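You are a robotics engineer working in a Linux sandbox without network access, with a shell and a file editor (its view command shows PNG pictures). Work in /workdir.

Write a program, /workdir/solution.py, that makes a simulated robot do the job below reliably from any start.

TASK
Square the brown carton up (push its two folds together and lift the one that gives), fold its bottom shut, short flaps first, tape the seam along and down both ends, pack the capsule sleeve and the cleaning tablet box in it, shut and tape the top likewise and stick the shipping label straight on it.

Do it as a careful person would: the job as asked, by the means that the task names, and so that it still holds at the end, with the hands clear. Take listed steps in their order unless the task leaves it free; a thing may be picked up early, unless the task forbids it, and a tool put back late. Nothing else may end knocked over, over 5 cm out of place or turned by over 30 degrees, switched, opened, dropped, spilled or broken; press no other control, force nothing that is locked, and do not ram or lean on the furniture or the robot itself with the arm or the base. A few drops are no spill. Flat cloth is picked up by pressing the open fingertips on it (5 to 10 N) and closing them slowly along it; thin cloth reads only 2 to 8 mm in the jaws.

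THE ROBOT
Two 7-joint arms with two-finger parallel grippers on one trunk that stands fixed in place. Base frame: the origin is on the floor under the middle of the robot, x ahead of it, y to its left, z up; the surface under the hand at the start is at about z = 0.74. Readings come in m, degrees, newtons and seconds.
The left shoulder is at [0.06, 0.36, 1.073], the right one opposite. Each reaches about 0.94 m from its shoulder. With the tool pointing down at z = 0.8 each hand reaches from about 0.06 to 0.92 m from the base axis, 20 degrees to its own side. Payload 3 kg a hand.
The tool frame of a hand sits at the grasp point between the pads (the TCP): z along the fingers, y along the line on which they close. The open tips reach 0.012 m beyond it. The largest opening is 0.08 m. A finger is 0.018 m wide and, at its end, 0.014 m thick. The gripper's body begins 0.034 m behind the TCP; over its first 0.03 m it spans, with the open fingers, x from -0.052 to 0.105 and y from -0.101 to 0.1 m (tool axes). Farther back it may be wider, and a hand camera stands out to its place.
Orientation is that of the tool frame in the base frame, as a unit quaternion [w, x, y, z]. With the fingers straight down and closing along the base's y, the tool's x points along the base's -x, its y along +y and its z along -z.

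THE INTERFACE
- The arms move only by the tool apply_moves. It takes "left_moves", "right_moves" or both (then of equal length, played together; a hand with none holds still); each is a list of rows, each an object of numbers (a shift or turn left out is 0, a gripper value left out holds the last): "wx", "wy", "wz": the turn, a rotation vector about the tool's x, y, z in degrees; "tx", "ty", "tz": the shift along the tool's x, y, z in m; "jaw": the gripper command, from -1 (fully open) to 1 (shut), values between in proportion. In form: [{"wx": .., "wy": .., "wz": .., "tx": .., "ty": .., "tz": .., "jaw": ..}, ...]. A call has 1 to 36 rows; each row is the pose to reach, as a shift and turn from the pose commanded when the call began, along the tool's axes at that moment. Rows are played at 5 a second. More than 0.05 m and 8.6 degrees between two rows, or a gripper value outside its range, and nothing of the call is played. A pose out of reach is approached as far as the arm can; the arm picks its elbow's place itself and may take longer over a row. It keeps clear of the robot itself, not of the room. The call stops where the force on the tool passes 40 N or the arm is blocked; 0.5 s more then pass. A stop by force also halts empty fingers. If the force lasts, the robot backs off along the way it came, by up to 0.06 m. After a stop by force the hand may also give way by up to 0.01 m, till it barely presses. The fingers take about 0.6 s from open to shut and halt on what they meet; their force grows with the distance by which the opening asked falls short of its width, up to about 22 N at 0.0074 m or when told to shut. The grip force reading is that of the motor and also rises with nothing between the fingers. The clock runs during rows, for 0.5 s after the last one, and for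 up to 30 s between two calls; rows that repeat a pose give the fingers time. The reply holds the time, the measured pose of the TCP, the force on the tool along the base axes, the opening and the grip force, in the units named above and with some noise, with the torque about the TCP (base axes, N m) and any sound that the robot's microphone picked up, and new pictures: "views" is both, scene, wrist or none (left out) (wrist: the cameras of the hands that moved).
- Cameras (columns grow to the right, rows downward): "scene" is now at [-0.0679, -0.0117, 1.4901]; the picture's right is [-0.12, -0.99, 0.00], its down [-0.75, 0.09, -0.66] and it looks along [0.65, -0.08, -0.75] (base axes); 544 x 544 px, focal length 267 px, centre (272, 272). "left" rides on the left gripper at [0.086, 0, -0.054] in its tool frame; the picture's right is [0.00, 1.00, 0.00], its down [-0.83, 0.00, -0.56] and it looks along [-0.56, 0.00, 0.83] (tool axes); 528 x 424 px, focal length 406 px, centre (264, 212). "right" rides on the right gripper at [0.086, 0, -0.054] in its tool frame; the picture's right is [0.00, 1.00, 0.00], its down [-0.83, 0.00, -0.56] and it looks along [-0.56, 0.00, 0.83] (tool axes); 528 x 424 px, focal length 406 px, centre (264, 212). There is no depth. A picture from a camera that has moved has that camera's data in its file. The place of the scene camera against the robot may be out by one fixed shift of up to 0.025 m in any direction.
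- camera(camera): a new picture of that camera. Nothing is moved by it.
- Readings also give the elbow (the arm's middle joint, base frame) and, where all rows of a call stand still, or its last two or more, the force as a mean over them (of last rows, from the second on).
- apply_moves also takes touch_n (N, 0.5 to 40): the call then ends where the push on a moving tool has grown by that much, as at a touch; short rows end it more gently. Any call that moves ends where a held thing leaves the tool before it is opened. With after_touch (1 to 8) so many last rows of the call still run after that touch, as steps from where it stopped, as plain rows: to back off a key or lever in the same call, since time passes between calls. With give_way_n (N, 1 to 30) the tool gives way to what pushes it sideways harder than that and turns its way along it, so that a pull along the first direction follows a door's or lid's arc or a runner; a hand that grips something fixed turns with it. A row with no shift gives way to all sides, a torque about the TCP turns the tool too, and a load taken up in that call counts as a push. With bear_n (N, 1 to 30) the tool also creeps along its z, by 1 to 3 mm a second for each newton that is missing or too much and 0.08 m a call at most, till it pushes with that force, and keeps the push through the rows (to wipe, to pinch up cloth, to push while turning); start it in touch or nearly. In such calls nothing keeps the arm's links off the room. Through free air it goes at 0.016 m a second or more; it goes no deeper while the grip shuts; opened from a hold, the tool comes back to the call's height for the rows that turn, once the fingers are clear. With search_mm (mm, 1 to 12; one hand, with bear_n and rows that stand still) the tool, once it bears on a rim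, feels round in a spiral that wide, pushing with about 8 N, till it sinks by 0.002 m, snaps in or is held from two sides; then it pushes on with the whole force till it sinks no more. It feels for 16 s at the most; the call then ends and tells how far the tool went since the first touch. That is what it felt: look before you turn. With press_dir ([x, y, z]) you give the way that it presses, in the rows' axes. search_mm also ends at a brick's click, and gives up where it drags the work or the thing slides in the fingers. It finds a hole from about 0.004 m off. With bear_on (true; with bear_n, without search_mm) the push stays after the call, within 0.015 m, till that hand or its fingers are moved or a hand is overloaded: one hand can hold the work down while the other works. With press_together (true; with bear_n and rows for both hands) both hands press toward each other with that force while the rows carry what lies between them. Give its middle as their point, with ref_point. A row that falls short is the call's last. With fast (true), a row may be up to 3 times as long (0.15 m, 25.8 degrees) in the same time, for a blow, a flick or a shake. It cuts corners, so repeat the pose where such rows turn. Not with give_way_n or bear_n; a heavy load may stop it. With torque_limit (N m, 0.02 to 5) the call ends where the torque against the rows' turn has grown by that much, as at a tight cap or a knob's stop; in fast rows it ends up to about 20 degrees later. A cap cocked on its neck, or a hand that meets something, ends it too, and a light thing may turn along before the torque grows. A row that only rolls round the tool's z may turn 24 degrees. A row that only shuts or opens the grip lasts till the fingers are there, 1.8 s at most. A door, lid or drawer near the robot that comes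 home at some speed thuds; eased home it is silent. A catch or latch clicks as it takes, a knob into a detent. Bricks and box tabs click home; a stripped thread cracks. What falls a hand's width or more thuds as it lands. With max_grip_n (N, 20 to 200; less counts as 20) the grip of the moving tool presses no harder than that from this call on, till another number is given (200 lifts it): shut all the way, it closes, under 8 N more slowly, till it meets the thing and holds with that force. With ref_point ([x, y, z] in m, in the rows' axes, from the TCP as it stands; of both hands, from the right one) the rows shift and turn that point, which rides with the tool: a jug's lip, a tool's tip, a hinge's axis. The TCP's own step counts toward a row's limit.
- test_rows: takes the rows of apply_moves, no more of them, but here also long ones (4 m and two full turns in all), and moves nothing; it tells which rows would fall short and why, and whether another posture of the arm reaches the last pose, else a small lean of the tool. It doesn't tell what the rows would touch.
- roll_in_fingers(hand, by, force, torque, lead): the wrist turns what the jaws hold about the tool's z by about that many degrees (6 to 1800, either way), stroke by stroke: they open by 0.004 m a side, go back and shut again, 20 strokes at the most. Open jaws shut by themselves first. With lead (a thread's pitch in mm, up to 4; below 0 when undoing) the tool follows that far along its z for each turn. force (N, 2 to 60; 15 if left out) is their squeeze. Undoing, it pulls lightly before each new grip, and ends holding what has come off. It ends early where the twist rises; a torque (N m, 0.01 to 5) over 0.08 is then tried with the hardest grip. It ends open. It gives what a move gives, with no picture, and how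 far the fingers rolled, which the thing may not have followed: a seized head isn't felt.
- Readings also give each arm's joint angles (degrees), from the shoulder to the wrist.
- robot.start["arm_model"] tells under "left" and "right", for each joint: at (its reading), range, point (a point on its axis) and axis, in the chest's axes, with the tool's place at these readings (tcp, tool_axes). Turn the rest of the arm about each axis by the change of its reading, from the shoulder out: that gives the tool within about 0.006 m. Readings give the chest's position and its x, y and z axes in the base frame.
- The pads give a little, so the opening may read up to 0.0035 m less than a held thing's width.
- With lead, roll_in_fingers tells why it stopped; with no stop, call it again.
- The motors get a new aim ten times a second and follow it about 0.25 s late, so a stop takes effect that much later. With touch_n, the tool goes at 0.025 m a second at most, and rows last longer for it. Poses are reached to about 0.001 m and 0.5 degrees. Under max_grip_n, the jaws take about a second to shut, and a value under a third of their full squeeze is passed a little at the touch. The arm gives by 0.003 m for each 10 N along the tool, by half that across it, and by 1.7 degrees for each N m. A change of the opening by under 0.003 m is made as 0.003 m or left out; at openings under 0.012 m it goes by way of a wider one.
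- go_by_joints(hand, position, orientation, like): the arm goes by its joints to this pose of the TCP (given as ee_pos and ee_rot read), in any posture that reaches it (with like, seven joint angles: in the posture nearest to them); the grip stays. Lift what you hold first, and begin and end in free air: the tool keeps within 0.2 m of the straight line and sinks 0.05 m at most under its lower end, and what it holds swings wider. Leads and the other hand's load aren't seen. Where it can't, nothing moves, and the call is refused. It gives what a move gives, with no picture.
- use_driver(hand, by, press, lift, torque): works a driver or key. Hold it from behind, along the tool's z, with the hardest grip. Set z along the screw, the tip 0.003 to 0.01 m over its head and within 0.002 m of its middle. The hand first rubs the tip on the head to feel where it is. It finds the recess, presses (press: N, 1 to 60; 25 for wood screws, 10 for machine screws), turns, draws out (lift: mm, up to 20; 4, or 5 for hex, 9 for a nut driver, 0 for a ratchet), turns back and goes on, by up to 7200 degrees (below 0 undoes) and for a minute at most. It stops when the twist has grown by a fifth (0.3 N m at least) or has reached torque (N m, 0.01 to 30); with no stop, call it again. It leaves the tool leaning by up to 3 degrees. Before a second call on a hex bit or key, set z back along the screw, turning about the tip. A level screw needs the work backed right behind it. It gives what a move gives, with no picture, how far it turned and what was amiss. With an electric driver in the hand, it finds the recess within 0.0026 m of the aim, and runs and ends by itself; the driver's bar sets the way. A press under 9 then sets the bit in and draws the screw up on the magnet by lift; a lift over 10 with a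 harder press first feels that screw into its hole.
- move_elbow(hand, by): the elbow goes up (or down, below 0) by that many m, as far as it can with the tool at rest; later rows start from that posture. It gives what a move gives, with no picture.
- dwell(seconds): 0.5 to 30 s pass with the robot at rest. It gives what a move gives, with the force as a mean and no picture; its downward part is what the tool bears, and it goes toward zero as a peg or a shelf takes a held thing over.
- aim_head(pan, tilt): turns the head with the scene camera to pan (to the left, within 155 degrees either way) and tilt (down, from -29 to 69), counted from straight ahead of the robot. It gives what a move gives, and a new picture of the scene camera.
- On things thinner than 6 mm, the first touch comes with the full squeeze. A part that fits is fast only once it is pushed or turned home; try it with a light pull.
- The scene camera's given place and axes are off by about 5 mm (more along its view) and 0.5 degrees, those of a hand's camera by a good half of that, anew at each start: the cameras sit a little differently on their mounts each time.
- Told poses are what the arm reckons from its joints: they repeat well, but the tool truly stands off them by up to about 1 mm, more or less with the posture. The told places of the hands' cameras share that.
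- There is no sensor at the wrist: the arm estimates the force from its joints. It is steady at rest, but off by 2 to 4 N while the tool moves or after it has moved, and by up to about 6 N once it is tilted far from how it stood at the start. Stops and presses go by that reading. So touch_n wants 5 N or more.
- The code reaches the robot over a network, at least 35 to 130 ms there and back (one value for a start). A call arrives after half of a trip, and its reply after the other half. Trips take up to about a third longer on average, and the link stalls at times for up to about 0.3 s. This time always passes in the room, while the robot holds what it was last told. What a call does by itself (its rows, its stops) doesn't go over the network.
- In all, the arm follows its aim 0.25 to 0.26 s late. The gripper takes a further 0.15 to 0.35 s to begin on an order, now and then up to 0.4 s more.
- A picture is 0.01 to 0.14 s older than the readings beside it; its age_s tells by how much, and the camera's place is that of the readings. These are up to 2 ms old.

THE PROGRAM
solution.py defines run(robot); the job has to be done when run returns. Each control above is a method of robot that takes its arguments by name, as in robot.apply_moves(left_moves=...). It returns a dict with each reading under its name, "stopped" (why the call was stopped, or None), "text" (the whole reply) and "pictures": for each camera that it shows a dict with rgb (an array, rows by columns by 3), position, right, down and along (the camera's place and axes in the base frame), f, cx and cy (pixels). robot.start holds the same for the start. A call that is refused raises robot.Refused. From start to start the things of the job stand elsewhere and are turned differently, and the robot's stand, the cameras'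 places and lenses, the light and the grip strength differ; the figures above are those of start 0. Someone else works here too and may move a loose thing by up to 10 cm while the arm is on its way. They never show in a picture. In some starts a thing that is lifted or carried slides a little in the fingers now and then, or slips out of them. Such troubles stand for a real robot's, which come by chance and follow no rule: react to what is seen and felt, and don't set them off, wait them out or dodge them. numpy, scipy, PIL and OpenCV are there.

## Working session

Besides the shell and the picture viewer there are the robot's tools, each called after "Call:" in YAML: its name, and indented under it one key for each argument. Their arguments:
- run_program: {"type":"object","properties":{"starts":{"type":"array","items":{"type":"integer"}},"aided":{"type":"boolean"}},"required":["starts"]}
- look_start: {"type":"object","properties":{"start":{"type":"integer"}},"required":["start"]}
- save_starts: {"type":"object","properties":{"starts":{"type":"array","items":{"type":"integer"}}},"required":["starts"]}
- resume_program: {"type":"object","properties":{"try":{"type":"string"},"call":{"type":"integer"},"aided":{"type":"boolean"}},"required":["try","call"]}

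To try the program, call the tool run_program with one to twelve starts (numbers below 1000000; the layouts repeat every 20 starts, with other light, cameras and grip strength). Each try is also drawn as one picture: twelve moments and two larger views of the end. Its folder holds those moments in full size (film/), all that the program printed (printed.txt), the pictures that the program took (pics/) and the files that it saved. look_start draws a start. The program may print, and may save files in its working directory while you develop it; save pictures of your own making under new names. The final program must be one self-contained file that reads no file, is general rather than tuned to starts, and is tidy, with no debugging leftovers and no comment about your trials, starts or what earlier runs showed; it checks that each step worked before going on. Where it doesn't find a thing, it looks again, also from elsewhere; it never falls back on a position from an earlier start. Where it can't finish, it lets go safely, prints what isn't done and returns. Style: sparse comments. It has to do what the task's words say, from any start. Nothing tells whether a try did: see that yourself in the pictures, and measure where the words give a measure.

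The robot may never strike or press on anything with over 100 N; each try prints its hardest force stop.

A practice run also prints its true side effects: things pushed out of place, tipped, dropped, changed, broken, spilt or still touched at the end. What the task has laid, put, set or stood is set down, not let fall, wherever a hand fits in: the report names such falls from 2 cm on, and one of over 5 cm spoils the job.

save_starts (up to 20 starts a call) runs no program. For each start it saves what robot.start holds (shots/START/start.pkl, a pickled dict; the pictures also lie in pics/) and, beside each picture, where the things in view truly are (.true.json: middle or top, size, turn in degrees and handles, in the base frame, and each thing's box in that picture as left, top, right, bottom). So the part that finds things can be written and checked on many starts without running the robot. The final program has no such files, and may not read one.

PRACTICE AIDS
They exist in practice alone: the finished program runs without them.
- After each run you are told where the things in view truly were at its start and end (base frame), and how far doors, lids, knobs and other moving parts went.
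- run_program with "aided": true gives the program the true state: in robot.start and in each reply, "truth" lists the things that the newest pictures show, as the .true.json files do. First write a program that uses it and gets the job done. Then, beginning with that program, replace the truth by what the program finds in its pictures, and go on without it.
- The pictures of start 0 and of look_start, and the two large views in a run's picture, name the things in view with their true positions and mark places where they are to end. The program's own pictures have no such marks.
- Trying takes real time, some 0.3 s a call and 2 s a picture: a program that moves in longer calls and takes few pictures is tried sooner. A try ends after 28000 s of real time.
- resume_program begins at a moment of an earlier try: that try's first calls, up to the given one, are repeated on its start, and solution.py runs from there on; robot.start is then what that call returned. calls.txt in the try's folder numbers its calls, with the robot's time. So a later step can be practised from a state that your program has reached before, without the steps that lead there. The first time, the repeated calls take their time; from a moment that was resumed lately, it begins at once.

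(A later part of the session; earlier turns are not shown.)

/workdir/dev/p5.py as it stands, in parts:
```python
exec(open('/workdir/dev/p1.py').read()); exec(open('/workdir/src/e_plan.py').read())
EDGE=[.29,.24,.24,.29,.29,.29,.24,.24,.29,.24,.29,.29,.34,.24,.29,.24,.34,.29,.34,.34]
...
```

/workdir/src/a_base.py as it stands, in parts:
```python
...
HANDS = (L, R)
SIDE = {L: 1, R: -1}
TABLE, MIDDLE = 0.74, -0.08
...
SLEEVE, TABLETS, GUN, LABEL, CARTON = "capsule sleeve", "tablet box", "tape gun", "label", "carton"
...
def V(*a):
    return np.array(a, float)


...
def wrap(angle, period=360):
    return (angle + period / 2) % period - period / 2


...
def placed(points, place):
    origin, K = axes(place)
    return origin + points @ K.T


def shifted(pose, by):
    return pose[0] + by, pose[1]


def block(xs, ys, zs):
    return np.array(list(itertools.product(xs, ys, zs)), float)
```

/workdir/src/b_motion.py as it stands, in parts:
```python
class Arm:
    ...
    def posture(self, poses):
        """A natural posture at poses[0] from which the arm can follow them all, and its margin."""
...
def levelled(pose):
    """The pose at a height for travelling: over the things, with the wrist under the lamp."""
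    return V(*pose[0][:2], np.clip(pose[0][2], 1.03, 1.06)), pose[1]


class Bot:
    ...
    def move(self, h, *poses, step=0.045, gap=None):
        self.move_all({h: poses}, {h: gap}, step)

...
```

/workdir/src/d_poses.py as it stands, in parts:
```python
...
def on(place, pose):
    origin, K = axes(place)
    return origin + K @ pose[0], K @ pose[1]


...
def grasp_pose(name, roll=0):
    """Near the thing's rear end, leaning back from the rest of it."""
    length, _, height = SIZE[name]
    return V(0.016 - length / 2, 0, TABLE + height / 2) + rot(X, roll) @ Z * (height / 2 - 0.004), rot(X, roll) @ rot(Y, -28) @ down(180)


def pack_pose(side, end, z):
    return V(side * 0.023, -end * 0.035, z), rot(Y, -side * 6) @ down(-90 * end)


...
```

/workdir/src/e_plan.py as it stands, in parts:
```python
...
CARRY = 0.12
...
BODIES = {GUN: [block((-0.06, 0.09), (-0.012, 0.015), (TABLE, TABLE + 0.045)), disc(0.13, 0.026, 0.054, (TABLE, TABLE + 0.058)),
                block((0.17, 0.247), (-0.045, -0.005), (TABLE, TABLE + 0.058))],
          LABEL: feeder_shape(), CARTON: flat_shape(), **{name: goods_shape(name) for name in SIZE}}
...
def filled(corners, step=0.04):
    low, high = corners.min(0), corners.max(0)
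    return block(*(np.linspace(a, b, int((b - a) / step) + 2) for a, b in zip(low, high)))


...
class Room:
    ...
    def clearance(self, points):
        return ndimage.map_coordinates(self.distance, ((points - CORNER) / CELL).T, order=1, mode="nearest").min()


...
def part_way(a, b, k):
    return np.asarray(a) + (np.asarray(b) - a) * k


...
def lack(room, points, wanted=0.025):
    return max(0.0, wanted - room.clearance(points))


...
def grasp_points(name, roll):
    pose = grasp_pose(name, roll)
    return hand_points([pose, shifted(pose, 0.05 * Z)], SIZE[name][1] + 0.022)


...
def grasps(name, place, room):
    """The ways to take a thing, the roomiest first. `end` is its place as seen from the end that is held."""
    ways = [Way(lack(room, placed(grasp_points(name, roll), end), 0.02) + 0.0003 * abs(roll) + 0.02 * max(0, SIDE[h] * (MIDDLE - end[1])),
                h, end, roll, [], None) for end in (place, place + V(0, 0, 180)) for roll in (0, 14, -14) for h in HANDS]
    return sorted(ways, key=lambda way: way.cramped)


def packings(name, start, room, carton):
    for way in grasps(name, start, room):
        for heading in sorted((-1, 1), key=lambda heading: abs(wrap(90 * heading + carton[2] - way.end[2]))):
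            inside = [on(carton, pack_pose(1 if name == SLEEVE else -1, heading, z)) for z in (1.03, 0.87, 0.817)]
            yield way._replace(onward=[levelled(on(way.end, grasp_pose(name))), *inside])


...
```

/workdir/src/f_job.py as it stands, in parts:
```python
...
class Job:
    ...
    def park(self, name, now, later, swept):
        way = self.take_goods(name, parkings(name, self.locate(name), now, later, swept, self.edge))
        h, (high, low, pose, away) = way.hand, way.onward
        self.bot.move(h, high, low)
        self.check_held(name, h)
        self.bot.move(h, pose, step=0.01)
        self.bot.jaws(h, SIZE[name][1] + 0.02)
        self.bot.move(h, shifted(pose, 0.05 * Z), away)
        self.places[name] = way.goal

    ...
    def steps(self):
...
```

```bash
cd /workdir && cat src/z_dev.py mkdev.py x.sh dev/v1.py dev/s1.py
```

```text
import base64, pickle, traceback, zlib
np.set_printoptions(precision=3, suppress=True, linewidth=200)
#STATE


class Spy:
    def __init__(self, robot):
        self.r, self.start, self.Refused, self.n, self.T, self.t = robot, robot.start, robot.Refused, CALL0, {}, 0
        self.last = robot.start

    def __getattr__(self, name):
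        def call(**kw):
            before = self.last
            reply = getattr(self.r, name)(**kw)
            self.n += 1
            self.t = reply.get("time_s", self.t)
            if "time_s" in reply:
                self.last = reply
            for line in reply["text"].split("\n"):
                if "leant" in line or ("heard" in line and "rip" not in line) or "stopped in" in line:
                    print("  !", self.n, line[:110])
            if name == "go_by_joints":
                h = kw["hand"]
                arm, q0, q1 = self.bot.arms[h], *(np.radians(r[h + "_joint angles"]) for r in (before, reply))
                poses = [arm.forward(q0 + (q1 - q0) * k)[:2] for k in np.linspace(0, 1, 15)]
                tops = np.array([p - r[:, 2] * d for p, r in poses for d in (0.21, 0.255)])
                lamp = np.maximum(1.39 - tops[:, 2], 0.57 - 0.47 * (tops[:, 2] - 1.39) - tops[:, 0])[tops[:, 1] > -0.25]
                print("  J", h[0], *np.degrees(q0).round().astype(int), ">", *np.degrees(q1).round().astype(int), "low %.2f lamp %.2f" % (hand_points(poses)[:, 2].min(), lamp.min(initial=1) - 0.05))
            self.T = {t["name"].replace("brown carton ", ""): t for t in reply.get("truth", [])} or self.T
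            return reply
        return call


def true_place(T, name):
    if name in SIZE:
        t = T.get("capsule sleeve" if name == SLEEVE else "cleaning tablet box")
        return t and V(*t["centre"][:2], t["yaw"])
    if name == LABEL:
        t = T.get("shipping label")
        return t and V(*t["centre"][:2], t["yaw"] + 90)
    if name == GUN:
        t = T.get("red tape gun")
        return t and V(*t["handles"][0][:2], t["yaw"])
    w = T.get("back wall")
    if w and w["now"] > 170:
        a = wrap(np.degrees(np.arctan2(w["axis"][1], w["axis"][0])), 180)
        return V(*(V(*w["centre"]) + rot(Z, a) @ V(0, 0.07, 0))[:2], a)
    for a, c, turn in (("left", "right", 0), ("back", "front", 90)):
        for end in ("bottom", "top"):
            if f"{a} {end} flap" in T and f"{c} {end} flap" in T:
                p, q = (np.array(T[f"{n} {end} flap"]["pivot"]) for n in (a, c))
                if abs(p[2] - q[2]) < 0.02 and p[2] > 0.825:
                    return V(*(p + q)[:2] / 2, np.degrees(np.arctan2(*(p - q)[1::-1])) - 90 + turn)
    if w and abs(w["axis"][2]) < 0.3:
        return V(*w["centre"][:2], np.degrees(np.arctan2(w["axis"][1], w["axis"][0])))


def short(v):
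    if isinstance(v, (np.ndarray, tuple, list)):
        v = np.asarray(v, float)
        return str(v.round(3 if abs(v[:2]).max() < 1 and abs(v[:2]).max() > 0 and len(v) and abs(v[0]) < 1 and abs(v).max() != 0 and v.dtype and False else 3)).replace("  ", " ")
    return "%.4f" % v if isinstance(v, float) else str(v)[:40]


def note(self, tag, *a):
    T = self.robot.T
    if tag in SHAPES:
        p = true_place(T, tag)
        err = "?" if p is None else "%.0f %.0f %.1f" % (*(a[0] - [*p, *a[0][3:]])[:2] * 1000, wrap(a[0][2] - p[2], 180))
        fl = " ".join(f"{n[0]}{n.split()[1][0]}{t['now']:.0f}" for n, t in sorted(T.items()) if "now" in t and n[0] in "bl") if tag == CARTON else ""
        print(" ", tag[:3], "%.3f %.3f" % tuple(a[0][:2]), a[0][2:].round(1), "m%.2f" % a[1], "err", err, fl)
    else:
        print(" ", tag, *(v.round().astype(int) if isinstance(v, np.ndarray) and abs(v).max() > 1.2 else short(v) for v in a))


Job.note = note


def run(robot):
    spy = Spy(robot)
    state = pickle.loads(zlib.decompress(base64.b64decode(STATE))) if STATE else None
    if state:
        spy.start = {**robot.start, **state["start"]}
    job = Job(spy)
    spy.bot = job.bot
    if state:
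        job.__dict__.update(state["job"])
        job.bot.aim = state["aim"]
        for c, (tint, shift) in state["lenses"].items():
            job.lenses[c].tint, job.lenses[c].shift = tint, shift
    for k, (what, step) in list(enumerate(job.steps()))[FIRST:LAST]:
        pickle.dump({"call": spy.n, "start": {n: spy.start[n] for n in ("arm_model", "chest position")}, "aim": job.bot.aim,
                     "lenses": {c: (l.tint, l.shift) for c, l in job.lenses.items()},
                     "job": {n: v for n, v in job.__dict__.items() if n not in ("robot", "bot", "lenses")}}, open(f"state{k}.pkl", "wb"))
        print(k, what[:24], "t%.0f c%d" % (spy.t, spy.n))
        try:
            step()
        except (Failed, robot.Refused) as e:
            print("FAILED", [f.lineno for f in traceback.extract_tb(e.__traceback__)], [f.name for f in traceback.extract_tb(e.__traceback__)][1:], str(e)[:200])
            print([(job.bot.pose(h)[0], job.bot.last[h + "_joint angles"]) for h in HANDS])
            job.picture("scene")
            break
        if k == 0:
            print("  edge %.3f" % job.edge, "bench", job.bench, "flat", job.choose_flat())
    else:
        pickle.dump({"call": spy.n, "start": {n: spy.start[n] for n in ("arm_model", "chest position")}, "aim": job.bot.aim,
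                     "lenses": {c: (l.tint, l.shift) for c, l in job.lenses.items()},
                     "job": {n: v for n, v in job.__dict__.items() if n not in ("robot", "bot", "lenses")}}, open(f"state{k + 1}.pkl", "wb"))
#!/usr/bin/env python
# mkdev.py FIRST LAST [run folder prefix]
import sys,glob,pickle,zlib,base64
first,last=int(sys.argv[1]),int(sys.argv[2]); state=''; call=0
if len(sys.argv)>3:
    d=glob.glob(f'/workdir/runs/{sys.argv[3]}*')[0]; raw=open(glob.glob(f'{d}/**/state{first}.pkl',recursive=True)[0],'rb').read()
    state=base64.b64encode(zlib.compress(raw)).decode(); call=pickle.loads(raw)['call']; print(d.split('/')[-1],'call',call)
s=''.join(open(f).read() for f in sorted(glob.glob('/workdir/src/[a-f]_*.py')))+open('/workdir/src/z_dev.py').read().replace('#STATE',f'FIRST, LAST, CALL0, STATE = {first}, {last}, {call}, "{state}"')
open('/workdir/solution.py','w').write(s); compile(s,'s','exec')
#!/bin/bash
# x.sh file : src + experiment file (defines run)
cat /workdir/src/[a-f]_*.py $1 > /workdir/solution.py && python -m py_compile /workdir/solution.py
import sys,pickle,time; sys.path.insert(0,'/workdir/dev')
for f in ('a_base.py','c_vision.py'): exec(open('/workdir/src/'+f).read())
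from map import things
from PIL import Image
np.set_printoptions(precision=3,suppress=True,linewidth=170)
def true_places(i):
    T=things(i); out={}
    for n,k in (('capsule sleeve',SLEEVE),('cleaning tablet box',TABLETS)):
        if n in T: out[k]=V(*T[n]['centre'][:2],T[n]['yaw'])
    if 'shipping label' in T: t=T['shipping label']; out[LABEL]=V(*t['centre'][:2],wrap(t['yaw']+90,180))
    if 'red tape gun' in T: t=T['red tape gun']; out[GUN]=V(*t['handles'][0][:2],t['yaw'])
    if 'brown carton back wall' in T:
        t=T['brown carton back wall']; a=wrap(np.degrees(np.arctan2(t['axis'][1],t['axis'][0])),180)
        out[CARTON]=V(*(V(*t['centre'])+rot(Z,a)@V(0,0.07,0))[:2],a)
    elif 'brown carton' in T:
        t=T['brown carton']; a=wrap(t['yaw']+90,180); out[CARTON]=V(*(V(*t['centre'])+rot(Z,a)@V(0,-0.07,0))[:2],a)
    return out
def start(i): return pickle.load(open(f'/workdir/shots/{i}/start.pkl','rb'))
import sys,pickle,time,glob,json; sys.path.insert(0,'/workdir/dev')
from v1 import *
for f in ('b_motion.py','d_poses.py','e_plan.py','f_job.py'): exec(open('/workdir/src/'+f).read())
for f in ('a_base.py','c_vision.py'): exec(open('/workdir/src/'+f).read())
def pic(f):
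    j=json.load(open(f[:-4]+'.json')); j['rgb']=np.array(Image.open(f).convert('RGB')); return j
def surveys():
    out={}
    for d in sorted([d for d in glob.glob('/workdir/runs/*_start*') if int(d.split('/')[-1][:3])>=76 and glob.glob(d+'/state0.pkl')]):
        i=int(d.split('start')[1]); fs={h:sorted(glob.glob(f'{d}/pics/*_{h}.png')) for h in HANDS}
        if all(len(v)>1 for v in fs.values()) and i not in out: out[i]={h:fs[h][1] for h in HANDS}
    return dict(sorted(out.items()))
def views_of(fs):
    P={h:pic(fs[h]) for h in HANDS}; lens={h:Lens() for h in HANDS}
    for h in HANDS: lens[h].calibrate(P[h],0.08)
    edge=float(np.percentile(sum((View(P[h],lens[h]).table_starts() for h in HANDS),[]),25))
    return [View(P[h],lens[h],edge) for h in HANDS],edge,P
if __name__=='__main__':
    for i,fs in surveys().items():
        views,edge,P=views_of(fs); T=true_places(i%40 if i<40 else i%20); s=f'{i} '
        for name,shape in SHAPES.items():
            rs=[v.search(name,shape) for v in views]; k=int(rs[1][0]>rs[0][0]); m,p=rs[k]
            e='--' if p is None or name not in T else '%.0f %.0f %.0f'%(*(p-T[name])[:2]*1000,wrap(p[2]-T[name][2],180))
            s+=f'| {name[:3]} {"LR"[k]}{m:.2f} {e} '
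        print(s)
```

```bash
cd /workdir && python - <<'EOF'
s=open('src/e_plan.py').read()
a=s.index('def packings(')
s=s[:a]+'''def bearing(h, place):
    """How far a thing is from a shoulder, and by how much it is turned from pointing at it."""
    dx, dy = 0.06 - place[0], 0.36 * SIDE[h] - place[1]
    return np.hypot(dx, dy), wrap(place[2] - np.degrees(np.arctan2(dy, dx)))


def carried(h, a, b, k):
    """The place of a thing on its way from a to b, turning the way round that the wrist can go."""
    place = part_way(a, b, k)
    place[2] += part_way(bearing(h, a)[1], bearing(h, b)[1], k) - bearing(h, place)[1]
    return place


def packings(name, start, room, carton):
    for way in grasps(name, start, room):
        goals = {heading: carton + V(0, 0, 90 * heading) for heading in (-1, 1)}
        for heading, goal in sorted(goals.items(), key=lambda item: abs(bearing(way.hand, item[1])[1])):
            over = [levelled(on(carried(way.hand, way.end, goal, k), grasp_pose(name))) for k in (0, 0.5)]
            inside = [on(carton, pack_pose(1 if name == SLEEVE else -1, heading, z)) for z in (1.03, 0.87, 0.817)]
            yield way._replace(onward=over + inside)


def parkings(name, start, now, later, swept, edge):
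    """Ways to set a thing down clear of the carton's path, where it can be taken again."""
    body, hand = filled(BODIES[name][0], 0.03), grasp_points(name, 0)
    ways, takes = [], grasps(name, start, now)
    for h in HANDS:
        spots = []
        for place in block(np.arange(0.28, 0.72, 0.02), MIDDLE + SIDE[h] * np.arange(-0.1, 0.55, 0.02), range(-180, 180, 30)):
            (reach, turn), points = bearing(h, place), placed(body, place)
            if 0.28 < reach < 0.66 and abs(turn) < 95 and points[:, 0].min() > edge + 0.015 and now.clearance(points) > 0.01:
                cramped = 2 * lack(swept, points, 0.03) + lack(now, points) + lack(later, placed(hand, place), 0.03)
                spots.append((cramped + 0.03 * max(0, reach - 0.55), place))
        for (cost, place), way in itertools.product(sorted(spots, key=lambda spot: spot[0])[:200], takes):
            if way.hand == h:
                effort = np.linalg.norm(wrap(place - way.end) * (0.005, 0.005, 3e-5))
                ways.append(way._replace(cramped=way.cramped + cost + effort, goal=place))
    load = np.vstack([hand, body]) + CARRY * Z
    for way in sorted(ways, key=lambda way: way.cramped):
        places = [carried(way.hand, way.end, way.goal, k) for k in steps(0, 1, 0.125)]
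        if min(now.clearance(placed(load, place)) for place in places) > 0.015:
            over, pose = [shifted(on(place, grasp_pose(name)), CARRY * Z) for place in places[1::2]], on(way.goal, grasp_pose(name))
            yield way._replace(onward=[*over, shifted(pose, 0.02 * Z), pose, levelled(pose)])


def first_in_reach(name, ways, arms):
    tried = collections.Counter()
    for way in ways:
        kind, arm = (way.hand, way.end[2], way.roll), arms[way.hand]
        pose, lifted = on(way.end, grasp_pose(name, way.roll)), shifted(on(way.end, grasp_pose(name)), CARRY * Z)
        if not tried[kind] and arm.posture([levelled(pose), pose, lifted])[1] < 8:
            tried[kind] = 99
        tried[kind] += 1
        if tried[kind] < 6 and arm.posture([levelled(pose), pose, lifted, *way.onward])[1] > 8:
            return way


'''
open('src/e_plan.py','w').write(s)
s=open('src/f_job.py').read()
s=s.replace('''        h, (high, low, pose, away) = way.hand, way.onward
        self.bot.move(h, high, low)
''','''        h, (*over, pose, away) = way.hand, way.onward
        self.bot.move(h, *over)
''')
open('src/f_job.py','w').write(s)
EOF
cd dev && time python m2.py
```

```text
0 [ 0.43 -0.16 -2.  ] [ 0.43  -0.165  5.   ] cl [10 35 20 57] | tab r c22 r0 [ 0.32 -0.5  90.  ] | pack  r7 r0 7s
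1 [ 0.43 -0.07 -2.  ] [ 0.46 -0.03 15.  ] cl [ 5  1  0 18] | tab r c6 r0 [   0.68   -0.56 -120.  ] | pack  l7 r0 5s
2 [ 0.44 -0.17 -2.  ] [ 0.475 -0.18  20.   ] cl [17 48 20 63] | cap r c7 r0 [   0.66   -0.58 -120.  ] | tab r c2 r0 [ 0.3  -0.62 60.  ] | pack  r0 r0 6s
3 [ 0.42 -0.07 -5.  ] [ 0.445  0.    -5.   ] cl [23 36 26 13] | cap l c28 r0 [  0.38   0.42 150.  ] | tab r c8 r0 [   0.62   -0.18 -150.  ] | pack  l0 r0 6s
4 [ 0.42 -0.11 -2.  ] [ 0.43  -0.075 10.   ] cl [10 32 22 22] | cap l c14 r14 [   0.42    0.3  -150.  ] | tab r c8 r0 [   0.64   -0.24 -150.  ] | pack  l0 r0 6s
5 [ 0.43 -0.11 -2.  ] [ 0.445 -0.15   0.   ] cl [26 40 26 37] | cap l c1 r0 [   0.46    0.2  -180.  ] | tab r c4 r0 [  0.64  -0.4  -90.  ] | pack  l0 r0 6s
6 [ 0.43 -0.13 -2.  ] [ 0.43  -0.135  5.   ] cl [32 41 28 22] | tab r c6 r0 [  0.68  -0.56 150.  ] | pack  r10 r4 6s
7 [ 0.43 -0.12 -2.  ] [  0.46  -0.12 -15.  ] cl [ 8 58 10 71] | cap l c1 r0 [  0.6    0.26 120.  ] | tab r c3 r0 [  0.66  -0.38 -90.  ] | pack  l0 r0 6s
8 [ 0.42 -0.05 -2.  ] [ 0.415 -0.03   5.   ] cl [ 8 43 22 44] | cap l c2 r0 [  0.36   0.4  120.  ] | pack  l0 r4 5s
9 [ 0.43 -0.11  4.  ] [ 0.4   -0.075  5.   ] cl [17 41 22 31] | cap l c2 r0 [   0.34    0.28 -120.  ] | tab r c6 r0 [  0.64  -0.54 150.  ] | pack  l0 r0 6s
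10 [ 0.435 -0.1   -2.   ] [ 0.446 -0.121  0.   ] cl [18 33 26 38] | cap l c3 r0 [ 0.38  0.26 90.  ] | tab r c10 r0 [   0.7   -0.5 -150. ] | pack  l0 r0 5s
real	1m10.205s
user	1m7.830s
sys	0m1.201s
```

View /tmp/m.png

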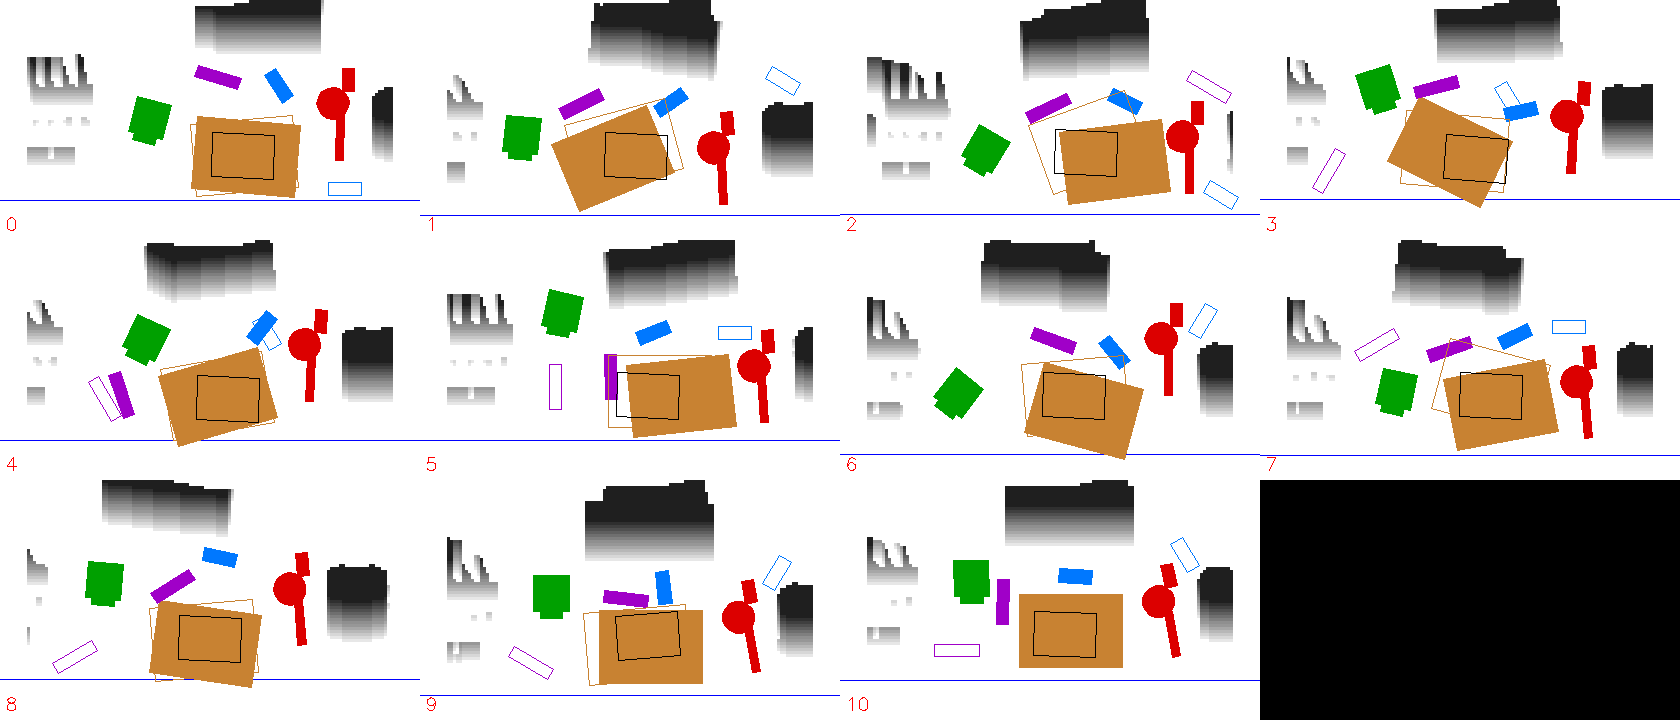

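```bash
cd /workdir && sed -i 's/np.arange(-0.1, 0.55, 0.02)/np.arange(-0.1, 0.51, 0.02)/' src/e_plan.py && ./mkdev.py 0 17
```

```text
(no output)
```

Call:
run_program:
  starts: [9,11]
  aided: true

```text
start 9: the program ran to its end; ended at 677 s after 241 calls; force stops 1, the hardest at 40 N; side effects: order carton back top is still touched; order carton front top is still touched; capsule sleeve was let fall 2 cm into its place; cleaning tablet box was let fall 3 cm into its place; picture: runs/085_start9/film.png
truly, at the start (base frame, m): capsule sleeve middle [0.553, -0.036, 0.76], turned -96.0 degrees; brown carton inside top [0.35, -0.05, 0.813], turned -90.0 degrees; cleaning tablet box middle [0.594, -0.161, 0.757], turned -174.0 degrees; shipping label middle [0.545, 0.21, 0.815], turned -90.0 degrees; label feeder middle [0.571, 0.21, 0.777], turned -90.0 degrees; leaflet middle [0.769, -0.12, 0.873], turned -90.0 degrees; long dark post middle [0.565, 0.405, 0.832], turned -90.0 degrees; brown carton back top flap middle [0.481, -0.19, 0.751], turned to 0.0 degrees (shut 90.0, open 0.0); long dark post middle [0.565, 0.455, 0.832], turned -90.0 degrees; red tape gun middle [0.459, -0.426, 0.769], turned 10.0 degrees; brown carton back wall middle [0.395, -0.19, 0.751], turned to 178.0 degrees (shut 90.0, open 0.0); brown carton left top flap middle [0.477, -0.02, 0.748], turned to 0.0 degrees (shut 90.0, open 0.0); short pale post middle [0.565, 0.505, 0.818], turned -90.0 degrees; brown carton left wall middle [0.395, -0.02, 0.748], turned to 2.0 degrees (shut 90.0, open 0.0); post rack middle [0.565, 0.48, 0.758], turned -90.0 degrees; brass thumb nut middle [0.485, 0.465, 0.75], turned -90.0 degrees
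truly, at the end (base frame, m): brown carton middle [0.499, -0.087, 0.792], turned -85.0 degrees; capsule sleeve middle [0.456, -0.093, 0.767], turned -87.0 degrees; brown carton inside top [0.428, -0.094, 0.748], turned -85.0 degrees; cleaning tablet box middle [0.401, -0.082, 0.765], turned 92.0 degrees; shipping label middle [0.545, 0.21, 0.815], turned -90.0 degrees; brown carton back top flap middle [0.337, -0.109, 0.873], turned to -33.6 degrees (shut 90.0, open 0.0); brown carton front top flap middle [0.52, -0.085, 0.872], turned to -36.3 degrees (shut 90.0, open 0.0); brown carton back wall middle [0.357, -0.107, 0.792], turned to 92.6 degrees (shut 90.0, open 0.0); brown carton right top flap middle [0.433, -0.163, 0.844], turned to 82.1 degrees (shut 90.0, open 0.0); brown carton left top flap middle [0.423, -0.031, 0.844], turned to 82.1 degrees (shut 90.0, open 0.0); brown carton back bottom flap middle [0.392, -0.103, 0.742], turned to 90.1 degrees (shut 90.0, open 0.0); brown carton front bottom flap middle [0.463, -0.091, 0.742], turned to 90.1 degrees (shut 90.0, open 0.0); brown carton right wall middle [0.437, -0.198, 0.792], turned to 87.4 degrees (shut 90.0, open 0.0); brown carton left wall middle [0.418, 0.004, 0.792], turned to 87.4 degrees (shut 90.0, open 0.0); brown carton right bottom flap middle [0.433, -0.163, 0.746], turned to 89.8 degrees (shut 90.0, open 0.0); brown carton left bottom flap middle [0.423, -0.031, 0.746], turned to 89.8 degrees (shut 90.0, open 0.0)
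truly, parts that move: brown carton back top flap turns from 90 (shut) to 0 (open) degrees: 0 at the start, -111.9 to 1.7 on the way, -33.6 at the end; brown carton back wall turns from 90 (shut) to 0 (open) degrees: 178 at the start, 47.5 to 178 on the way, 92.6 at the end; brown carton left top flap turns from 90 (shut) to 0 (open) degrees: 0 at the start, 0 to 136 on the way, 82.1 at the end; brown carton left wall turns from 90 (shut) to 0 (open) degrees: 2 at the start, 2 to 132.5 on the way, 87.4 at the end; brown carton back bottom flap turns from 90 (shut) to 0 (open) degrees: 0 at the start, 0 to 90.3 on the way, 90.1 at the end; brown carton right wall turns from 90 (shut) to 0 (open) degrees: 2 at the start, 2 to 132.5 on the way, 87.4 at the end; brown carton right bottom flap turns from 90 (shut) to 0 (open) degrees: -0 at the start, -0 to 152.1 on the way, 89.8 at the end; brown carton front top flap turns from 90 (shut) to 0 (open) degrees: 0 at the start, -112 to 1.6 on the way, -36.3 at the end
eard: rip, rip, rip, rip, rip
  roll [ -0.108  -0.052 -141.  ] [ 0 -5  2] : rip, rip, rip, rip, ripheard: rip, rip
  ! 139 heard: snap
  roll [ -0.233  -0.052 -141.  ] [-1  0  1]  rip, rip, ripheard: rip, ripheard: snap
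8 turn the carton upright t413 c144
  J l 78 -3 -30 139 -16 16 20 > 37 -22 -5 142 13 69 24 low 1.01 lamp 0.13
  car 0.433 -0.100 [4.3] m0.93 err 0 2 0.3 bb90 bw93 lb90 lw87
  squeeze [-2  2  0] [ 0 -3  0]
  down [-2  2  2] [ 0 -4  1]
  car 0.454 -0.107 [0.8] m0.95 err ? bb90 lb90 lt-0 lw87
  J l 48 -1 3 121 17 65 39 > 26 -24 -3 161 99 45 -3 low 0.96 lamp 0.12
  squeeze [1 3 1] [ 0 -4 -1]
  down [0 2 4] [ 1 -4  4]
  car 0.430 -0.110 [4.9] m0.97 err 0 1 1.0 bt1 bw93 lt-0 lw87
9 spread the top flaps t486 c170
  J l 32 -1 18 121 17 66 38 > 45 -32 -4 162 -43 36 79 low 1.02 lamp 0.13
  J r 1 -40 -17 156 -12 64 -7 > 18 1 -8 121 3 88 -176 low 1.02 lamp 0.95
  bent [2 1 6] [-3 -1  5]
  J r 23 17 2 100 8 89 -161 > -16 -38 -1 156 -1 63 -17 low 1.01 lamp 0.04
  car 0.431 -0.109 [  6.  -65.2] m0.95 err 1 1 0.9 bt-64 bw93 lt-0 lw87
10 pack the capsule sleeve t527 c186
  J l 47 -1 3 121 17 65 38 > -4 -41 -2 160 4 76 -11 low 1.01 lamp 0.09
  cap 0.360 0.340 [90.6] m0.75 err 0 1 0.6 
  take left [ 0.36  0.34 90.56] 0 0.0000 
  packed [ 0.458 -0.142 0.819] None
  J l 28 18 27 104 -16 58 -22 > 37 -23 -4 143 13 68 24 low 1.02 lamp 0.12
  car 0.431 -0.098 [  7.1 -70.5] m0.85 err 2 1 1.2 bt-64 bw93 lt-0 lw87
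11 pack the tablet box t562 c202
  J l 43 -1 7 121 17 65 38 > -2 -42 2 158 2 64 -2 low 1.04 lamp 0.09
  tab 0.639 -0.541 [149.7] m0.97 err -1 -1 -0.3 
  take right [  0.64  -0.54 149.72] 0 0.0000 
  ! 213 stopped in row 11 (right hand): the force on the tool changed by as much as was asked; the commanded pose now 
  packed [ 0.404 -0.065 0.821] stopped in row 11 (right hand): the forc
  J l -2 -42 2 158 2 64 -2 > 37 -22 -5 143 12 69 24 low 1.04 lamp 0.13
  car 0.431 -0.097 [  6.5 -67.1] m0.79 err 2 1 0.9 bt-64 bw93 lt-0 lw87
12 fold the top's short fla t603 c220
  bent [ 0 -4  3] [1 4 5]
  car 0.431 -0.097 [  6.2 -69.4] m0.88 err 2 1 0.9 bt-64 bw93 lb90 lt82 lw87
13 fold the top's long flap t658 c233
  J r -16 -37 -1 155 -1 63 -17 > 20 -15 -9 141 -3 54 -173 low 1.02 lamp 0.95
FAILED [1271, 1171, 1043, 1031, 882, 215] ['<lambda>', 'fold_long_flaps', 'bend', 'both', 'play'] the left arm fell short
[(array([ 0.307, -0.11 ,  0.901]), [50.3, 12.2, 11.8, 131.1, -4.0, 37.0, 71.1]), (array([ 0.551, -0.083,  0.904]), [-25.0, 28.1, 55.6, 122.7, -33.1, 45.2, -134.4])]

start 11: the program ran to its end; ended at 756 s after 268 calls; force stops 0; side effects: capsule sleeve was let fall 2 cm into its place; picture: runs/085_start11/film.png
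truly, at the start (base frame, m): capsule sleeve middle [0.482, 0.165, 0.76], turned -106.0 degrees; brown carton inside top [0.4, -0.1, 0.813], turned -90.0 degrees; cleaning tablet box middle [0.633, -0.168, 0.757], turned 64.0 degrees; shipping label middle [0.595, 0.16, 0.815], turned -90.0 degrees; label feeder middle [0.621, 0.16, 0.777], turned -90.0 degrees; brown carton back top flap middle [0.531, -0.24, 0.751], turned to 0.0 degrees (shut 90.0, open 0.0); long dark post middle [0.615, 0.355, 0.832], turned -90.0 degrees; leaflet middle [0.819, -0.17, 0.873], turned -90.0 degrees; brown carton back wall middle [0.445, -0.24, 0.751], turned to 178.0 degrees (shut 90.0, open 0.0); long dark post middle [0.615, 0.405, 0.832], turned -90.0 degrees; brown carton front top flap middle [0.531, -0.1, 0.742], turned to 0.0 degrees (shut 90.0, open 0.0); red tape gun middle [0.509, -0.476, 0.769], turned 10.0 degrees; brown carton left top flap middle [0.527, -0.07, 0.748], turned to 0.0 degrees (shut 90.0, open 0.0); brown carton back bottom flap middle [0.359, -0.24, 0.751], turned to 0.0 degrees (shut 90.0, open 0.0); brown carton left wall middle [0.445, -0.07, 0.748], turned to 2.0 degrees (shut 90.0, open 0.0); short pale post middle [0.615, 0.455, 0.818], turned -90.0 degrees
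truly, at the end (base frame, m): brown carton middle [0.497, -0.138, 0.792], turned -93.0 degrees; shipping label middle [0.602, 0.16, 0.815], turned -90.0 degrees; label feeder middle [0.621, 0.16, 0.777], turned -90.0 degrees; long dark post middle [0.615, 0.355, 0.832], turned -90.0 degrees; brass thumb nut middle [0.535, 0.36, 0.75], turned -90.0 degrees; brown carton left wall middle [0.43, -0.032, 0.792], turned to 89.8 degrees (shut 90.0, open 0.0); long dark post middle [0.615, 0.405, 0.832], turned -90.0 degrees; post rack middle [0.615, 0.43, 0.758], turned -90.0 degrees; small carafe middle [0.445, 0.615, 0.774], turned -90.0 degrees; short pale post middle [0.615, 0.455, 0.818], turned -90.0 degrees; brown carton front top flap middle [0.462, -0.136, 0.843], turned to 90.3 degrees (shut 90.0, open 0.0); short pale post middle [0.615, 0.505, 0.818], turned -90.0 degrees; pale shelf middle [0.42, 0.47, 0.745], turned -90.0 degrees; brown carton back top flap middle [0.389, -0.132, 0.843], turned to 90.2 degrees (shut 90.0, open 0.0); slate tower foot middle [0.55, 0.66, 0.753], turned -90.0 degrees; brown carton back wall middle [0.354, -0.131, 0.792], turned to 90.2 degrees (shut 90.0, open 0.0)
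truly, parts that move: brown carton back top flap turns from 90 (shut) to 0 (open) degrees: 0 at the start, -111.6 to 90.2 on the way, 90.2 at the end; brown carton back wall turns from 90 (shut) to 0 (open) degrees: 178 at the start, 48 to 178 on the way, 90.2 at the end; brown carton front top flap turns from 90 (shut) to 0 (open) degrees: 0 at the start, -111.5 to 90.3 on the way, 90.3 at the end; brown carton left top flap turns from 90 (shut) to 0 (open) degrees: 0 at the start, 0 to 135.7 on the way, 90 at the end; brown carton back bottom flap turns from 90 (shut) to 0 (open) degrees: 0 at the start, 0 to 90.4 on the way, 90 at the end; brown carton left wall turns from 90 (shut) to 0 (open) degrees: 2 at the start, 2 to 132 on the way, 89.8 at the end; brown carton front bottom flap turns from 90 (shut) to 0 (open) degrees: 0 at the start, 0 to 90.4 on the way, 90 at the end; brown carton left bottom flap turns from 90 (shut) to 0 (open) degrees: 0 at the start, 0 to 150.4 on the way, 89.7 at the end
b90 bt-63 bw92 lb90 lt-0 lw88
10 pack the capsule sleeve t465 c162
  cap 0.479 0.170 [74.8] m0.89 err -3 5 0.8 
  take left [ 0.48  0.17 74.75] 0 0.0000 
  packed [ 0.447 -0.18  0.821] None
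  car 0.424 -0.144 [ -2.8 -68.4] m0.82 err -3 5 1.5 bb90 bt-63 bw92 lb90 lt-0 lw88
11 pack the tablet box t495 c174
  tab 0.334 0.264 [-120.9] m0.96 err -3 5 -0.9 
  take left [   0.33    0.26 -120.94] 0 0.0000 
  packed [ 0.4  -0.178 0.82 ] None
  car 0.424 -0.144 [ -2.8 -69.2] m0.74 err -2 5 1.4 bb90 bt-63 bw92 lb90 lt-0 lw88
12 fold the top's short fla t528 c186
  bent [ 4 -5  3] [1 3 3]
  car 0.423 -0.138 [ -3.2 -67.1] m0.84 err -3 5 1.3 bb90 bt-63 bw92 lb90 lt82 lw88
13 fold the top's long flap t582 c199
  J l 48 4 4 116 17 65 41 > 53 -42 -3 163 -2 59 49 low 1.02 lamp 0.13
  J r -9 -39 -8 156 -6 63 -12 > 19 -15 -8 141 -3 53 -165 low 1.02 lamp 0.95
  bent [-2 -4  4] [-2  0  5]
  J r -39 24 67 109 -5 87 -144 > -16 -38 -2 156 -1 63 -16 low 0.98 lamp 0.09
  car 0.420 -0.136 [-3.3] m0.92 err -3 5 0.4 bb90 bt42 bw90 lb90 lt86 lw90
14 tape the top t642 c216
  J l 60 2 -8 117 18 65 40 > -2 -42 2 158 2 63 -2 low 1.04 lamp 0.08
  tap 0.424 -0.510 [10.2] m0.81 err -1 -1 0.2 
  J l -2 -42 2 158 2 63 -2 > 59 -30 -31 162 -18 18 -4 low 1.02 lamp 0.18
  hold [ 0 -4 10]
  roll [ 0.104 -0.05 ] [0 4 0] 
  roll [0.106 0.014] [ 0 -2  0] 
  roll [0.068 0.01 ] [-2  1  4] heard: rip
  roll [ -0.097  0.01 -141.  ] [ 1 -1  5] heard: ripheard: rip, rip, rip, rip, rip
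  roll [ -0.108  -0.052 -141.  ] [ 0 -4  1] heard: rip, rip, rip, rip, ripheard: rip
  ! 245 heard: snap
  roll [ -0.233  -0.052 -141.  ] [-1 -2  1]  rip, rip, rip, ripheard: ripheard: snap
15 stick the label on t724 c250
  car 0.422 -0.128 [-2.6] m0.93 err -3 6 0.2 bb90 bt90 bw90 lb90 lt90 lw90
  J l 60 3 -8 116 18 66 40 > 21 -4 -4 128 11 69 8 low 1.01 lamp 0.05
  lab 0.591 0.165 [0.4] m0.91 err -4 5 0.4 
  J l 19 7 -4 113 11 72 6 > -22 -25 -4 146 -2 59 -24 low 1.01 lamp 0.03
  J r -22 -39 5 156 3 62 -20 > 22 -21 -22 155 -99 6 -176 low 0.98 lamp 0.95
  ! 267 stopped in row 3 (right hand): the held thing left the tool; the commanded pose is now the measured one
FAILED [1271, 1143, 228, 225, 208, 188] ['stick_label', 'move', 'move_all', 'play', 'take'] the arm was stopped: stopped in row 3 (right hand): the held thing left the tool; the commanded pose is now the measured one
[(array([0.42, 0.54, 1.06]), [-21.7, -24.7, -4.6, 145.7, -2.5, 59.0, -24.3]), (array([0.534, 0.164, 0.864]), [49.8, 37.2, 1.9, 102.2, -78.3, 35.0, -153.8])]
```

```bash
cd /workdir; cat runs/085_start9/printed.txt | head -70 | cut -c1-160; tail -12 runs/085_start9/calls.txt | cut -c1-250
```

```text
0 look the table over t0 c0
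  edge 0.230 bench [ 0.43 -0.11  4.  ] flat [ 0.4   -0.075  5.   ]
1 make room t7 c5
  cap 0.553 -0.034 [84.3] m0.94 err -0 2 0.3 
  take left [ 0.55 -0.03 84.31] 0 0.0026 [ 0.36  0.34 90.  ]
  J l 21 13 15 107 12 68 27 > 32 3 5 121 -25 74 -48 low 1.01 lamp 0.07
  tab 0.593 -0.160 [6.1] m0.99 err -1 1 0.1 
  take right [ 0.59 -0.16  6.09] 0 0.0064 [  0.64  -0.54 150.  ]
  J r -7 -39 -10 156 -7 63 -12 > 21 -24 -13 160 -21 16 -161 low 1.01 lamp 0.95
2 lay the carton ready t78 c31
  J r -4 44 -27 61 20 107 2 > -15 -38 -2 156 -2 63 -16 low 1.02 lamp 0.95
  car 0.394 -0.121 [0.2] m0.95 err -1 -1 0.2 bb0 bt0 bw178 lb0 lt0 lw2
  J r -15 -38 -2 156 -2 63 -16 > 20 -34 -7 158 -4 57 17 low 1.02 lamp 0.95
  J r 29 -15 11 142 4 53 32 > -16 -38 -2 156 -1 62 -16 low 1.02 lamp 0.12
  car 0.402 -0.076 [4.8] m0.95 err -1 -0 0.2 bb0 bt0 bw178 lb0 lt0 lw2
3 square the carton up t113 c48
  J l 36 -5 13 130 19 60 35 > 31 -24 4 151 9 49 -56 low 1.01 lamp 0.16
  ! 53 stopped in row 8 (left hand): the force on the tool passed its limit at 40 N (the readings are from after the 
  table 0.0007 stopped in row 8 (left hand): the force 
  push 0.0150 [-3 19  0]
  J l -129 47 141 166 0 41 -67 > 38 -26 -4 146 13 69 26 low 0.81 lamp 0.16
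  car 0.402 -0.067 [4.6 0. ] m0.97 err -0 1 0.1 bb0 bt0 bw91 lb-0 lt-0 lw89
4 stand it on its top t185 c71
  squeeze [-1  4  4] [ 0 -4  0]
  down [0 3 1] [ 0 -4  3]
  car 0.432 -0.108 [2.7] m0.77 err 2 2 -1.3 bb0 bw92 lb-0 lw88
5 fold the bottom's short  t217 c81
  J r 0 -40 -17 156 -12 64 -7 > 2 -24 -3 152 39 61 -26 low 1.00 lamp 0.95
  bent [ 0 -3  3] [0 4 4]
  car 0.432 -0.106 [ 3.7 -0.2] m0.86 err 2 1 -0.5 bb0 bw92 lb90 lw88
6 fold the bottom's long f t274 c95
  J r -16 -38 -2 156 -1 62 -17 > 13 -2 -4 125 2 78 -175 low 1.02 lamp 0.95
  bent [-5  1  4] [ 4 -1  5]
  J r 22 15 4 99 10 95 -160 > -16 -38 -1 156 -1 62 -17 low 1.04 lamp 0.02
  car 0.432 -0.104 [3.3] m0.92 err 0 3 -0.0 bb52 bw93 lb90 lw87
7 tape the bottom t330 c110
  J l 42 -3 7 123 17 65 38 > -2 -42 2 158 2 64 -2 low 1.04 lamp 0.10
  tap 0.369 -0.461 [10.6] m0.88 err -1 -2 0.6 
  J l -2 -42 2 158 2 64 -2 > 61 -31 -33 157 -25 24 7 low 1.04 lamp 0.17
  hold [0 1 9]
  roll [ 0.104 -0.05 ] [0 6 2] 
  roll [0.106 0.014] [0.6 0.1 0.3] heard: rip, rip
  roll [0.068 0.01 ] [ 0  1 12] heard: rip, ripheard: rip, rip
  roll [ -0.097  0.01 -141.  ] [0 1 7] : rip, ripheard: rip, rip, rip, rip, rip
  roll [ -0.108  -0.052 -141.  ] [ 0 -5  2] : rip, rip, rip, rip, ripheard: rip, rip
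  ! 139 heard: snap
  roll [ -0.233  -0.052 -141.  ] [-1  0  1]  rip, rip, ripheard: rip, ripheard: snap
8 turn the carton upright t413 c144
  J l 78 -3 -30 139 -16 16 20 > 37 -22 -5 142 13 69 24 low 1.01 lamp 0.13
  car 0.433 -0.100 [4.3] m0.93 err 0 2 0.3 bb90 bw93 lb90 lw87
  squeeze [-2  2  0] [ 0 -3  0]
  down [-2  2  2] [ 0 -4  1]
  car 0.454 -0.107 [0.8] m0.95 err ? bb90 lb90 lt-0 lw87
  J l 48 -1 3 121 17 65 39 > 26 -24 -3 161 99 45 -3 low 0.96 lamp 0.12
  squeeze [1 3 1] [ 0 -4 -1]
  down [0 2 4] [ 1 -4  4]
  car 0.430 -0.110 [4.9] m0.97 err 0 1 1.0 bt1 bw93 lt-0 lw87
9 spread the top flaps t486 c170
  J l 32 -1 18 121 17 66 38 > 45 -32 -4 162 -43 36 79 low 1.02 lamp 0.13
  J r 1 -40 -17 156 -12 64 -7 > 18 1 -8 121 3 88 -176 low 1.02 lamp 0.95
  bent [2 1 6] [-3 -1  5]
  J r 23 17 2 100 8 89 -161 > -16 -38 -1 156 -1 63 -17 low 1.01 lamp 0.04
  car 0.431 -0.109 [  6.  -65.2] m0.95 err 1 1 0.9 bt-64 bw93 lt-0 lw87
10 pack the capsule sleeve t527 c186
  J l 47 -1 3 121 17 65 38 > -4 -41 -2 160 4 76 -11 low 1.01 lamp 0.09
  cap 0.360 0.340 [90.6] m0.75 err 0 1 0.6 
  take left [ 0.36  0.34 90.56] 0 0.0000 
  packed [ 0.458 -0.142 0.819] None
  J l 28 18 27 104 -16 58 -22 > 37 -23 -4 143 13 68 24 low 1.02 lamp 0.12
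  car 0.431 -0.098 [  7.1 -70.5] m0.85 err 2 1 1.2 bt-64 bw93 lt-0 lw87
230 653.1 s apply_moves
231 655.6 s apply_moves
232 658.1 s apply_moves
233 658.2 s camera
234 660.6 s apply_moves
235 661.9 s apply_moves
236 666.4 s go_by_joints
237 669.5 s apply_moves
238 670.9 s apply_moves
239 672.4 s apply_moves
240 676.4 s apply_moves
241 676.5 s camera
```

```bash
cd /workdir && cat runs/085_start11/printed.txt | head -72 | cut -c1-160; tail -8 runs/085_start11/calls.txt | cut -c1-250; ls runs/085_start11/pics | tail -8; ls runs/085_start11/film
```

```text
0 look the table over t0 c0
  edge 0.276 bench [ 0.43 -0.15 -5.  ] flat [ 0.43 -0.15  5.  ]
1 make room t7 c5
  tab 0.629 -0.163 [64.3] m0.98 err -4 5 0.3 
  take left [  0.63  -0.16 244.31] 14 0.0124 [   0.34    0.26 -120.  ]
2 lay the carton ready t40 c16
  J l -2 -32 1 156 25 73 48 > 38 -15 -7 140 12 64 21 low 1.01 lamp 0.11
  car 0.439 -0.165 [0.3] m0.81 err -6 5 0.3 bb0 bt0 bw178 lb0 lt0 lw2
  J l 47 13 5 108 16 64 41 > -2 -42 2 158 2 64 -1 low 1.01 lamp 0.06
  J l -2 -42 2 158 2 64 -2 > 38 -18 -6 144 13 64 22 low 1.01 lamp 0.13
  car 0.434 -0.150 [4.9] m0.84 err -5 5 0.3 bb0 bt0 bw178 lb0 lt0 lw2
3 square the carton up t68 c32
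  ! 36 stopped in row 9 (left hand): the force on the tool changed by as much as was asked; the commanded pose now li
  table 0.0009 stopped in row 9 (left hand): the force 
  push 0.0150 [-5 19  1]
  J l -114 34 139 159 6 32 -63 > 38 -22 -6 142 12 69 24 low 0.84 lamp 0.13
  car 0.434 -0.137 [4.9 0. ] m0.91 err -3 6 0.3 bb0 bt0 bw92 lb-0 lt-0 lw88
4 stand it on its top t138 c54
  squeeze [0 2 0] [ 1 -5 -1]
  down [-1  4  5] [-2 -5  4]
  J r 1 13 -24 128 50 122 90 > -16 -38 -2 156 -1 62 -16 low 0.95 lamp 0.95
  car 0.429 -0.143 [-5.7] m0.75 err -2 6 -0.6 bb0 bw92 lb-0 lw88
5 fold the bottom's short  t170 c66
  bent [ 0 -4  1] [-2  3  5]
  car 0.429 -0.138 [-5.5 -0.8] m0.92 err -2 6 -0.1 bb0 bw91 lb91 lw89
6 fold the bottom's long f t225 c79
  bent [-5  1  6] [ 4 -1  5]
  car 0.428 -0.138 [-6.] m0.94 err -2 7 -0.1 bb52 bw93 lb91 lw87
7 tape the bottom t278 c91
  tap 0.420 -0.510 [10.1] m0.81 err -0 -1 0.1 
  J l 17 -43 -16 158 -12 65 10 > 57 -32 -28 159 -12 24 -12 low 1.04 lamp 0.18
  hold [-2  1  7]
  roll [ 0.104 -0.05 ] [-1  2  3] 
  roll [0.106 0.014] [ 0 -2  1] 
  roll [0.068 0.01 ] [1 2 7] heard: rip
  roll [ -0.097  0.01 -141.  ] [0 0 6] heard: ripheard: rip, rip, rip, rip, rip
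  roll [ -0.108  -0.052 -141.  ] [-1 -5 13] : rip, rip, rip, rip, ripheard: rip, rip
  roll [ -0.233  -0.052 -141.  ] [ 1 -2  0]  rip, ripheard: rip, ripheard: rip, snap
8 turn the carton upright t356 c123
  J l 71 2 -20 134 1 17 -1 > 39 -23 -6 143 12 68 25 low 1.01 lamp 0.14
  car 0.428 -0.137 [-5.8] m0.93 err -2 6 -0.2 bb90 bw92 lb91 lt-0 lw88
  squeeze [-2  6 -2] [ 1 -4 -2]
  down [-4  6  3] [-1 -4  3]
  car 0.451 -0.142 [1.5] m0.98 err -5 12 0.4 bb90 bt1 bw92 lb91 lt-0 lw88
  squeeze [-2  4 -1] [ 2 -6 -1]
  down [-2  4  5] [-1 -6  4]
  J r 4 7 -26 131 47 111 74 > -16 -38 -2 156 -1 63 -16 low 0.95 lamp 0.95
  car 0.427 -0.146 [-3.9] m0.90 err -4 6 1.2 bb90 bt1 bw92 lb90 lt-0 lw88
9 spread the top flaps t427 c150
  bent [ 0 -1  6] [-2 -1  4]
  car 0.425 -0.144 [ -2.6 -69. ] m0.89 err -2 5 1.7 bb90 bt-63 bw92 lb90 lt-0 lw88
10 pack the capsule sleeve t465 c162
  cap 0.479 0.170 [74.8] m0.89 err -3 5 0.8 
  take left [ 0.48  0.17 74.75] 0 0.0000 
  packed [ 0.447 -0.18  0.821] None
  car 0.424 -0.144 [ -2.8 -68.4] m0.82 err -3 5 1.5 bb90 bt-63 bw92 lb90 lt-0 lw88
11 pack the tablet box t495 c174
  tab 0.334 0.264 [-120.9] m0.96 err -3 5 -0.9 
  take left [   0.33    0.26 -120.94] 0 0.0000 
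  packed [ 0.4  -0.178 0.82 ] None
  car 0.424 -0.144 [ -2.8 -69.2] m0.74 err -2 5 1.4 bb90 bt-63 bw92 lb90 lt-0 lw88
12 fold the top's short fla t528 c186
  bent [ 4 -5  3] [1 3 3]
  car 0.423 -0.138 [ -3.2 -67.1] m0.84 err -3 5 1.3 bb90 bt-63 bw92 lb90 lt82 lw88
13 fold the top's long flap t582 c199
  J l 48 4 4 116 17 65 41 > 53 -42 -3 163 -2 59 49 low 1.02 lamp 0.13
  J r -9 -39 -8 156 -6 63 -12 > 19 -15 -8 141 -3 53 -165 low 1.02 lamp 0.95
  bent [-2 -4  4] [-2  0  5]
  J r -39 24 67 109 -5 87 -144 > -16 -38 -2 156 -1 63 -16 low 0.98 lamp 0.09
  car 0.420 -0.136 [-3.3] m0.92 err -3 5 0.4 bb90 bt42 bw90 lb90 lt86 lw90
14 tape the top t642 c216
  J l 60 2 -8 117 18 65 40 > -2 -42 2 158 2 63 -2 low 1.04 lamp 0.08
261 740.8 s apply_moves
262 745.2 s go_by_joints
263 748.9 s apply_moves
264 750.1 s apply_moves
265 751.9 s apply_moves
266 755.3 s apply_moves
267 756.2 s apply_moves
268 756.3 s camera
262_right.json
262_right.png
296_left.json
296_left.png
300_left.json
300_left.png
312_scene.json
312_scene.png
00_0s.png
01_30s.png
02_55s.png
03_85s.png
04_138s.png
05_180s.png
06_265s.png
07_333s.png
08_415s.png
09_545s.png
10_679s.png
11_756s.png
```

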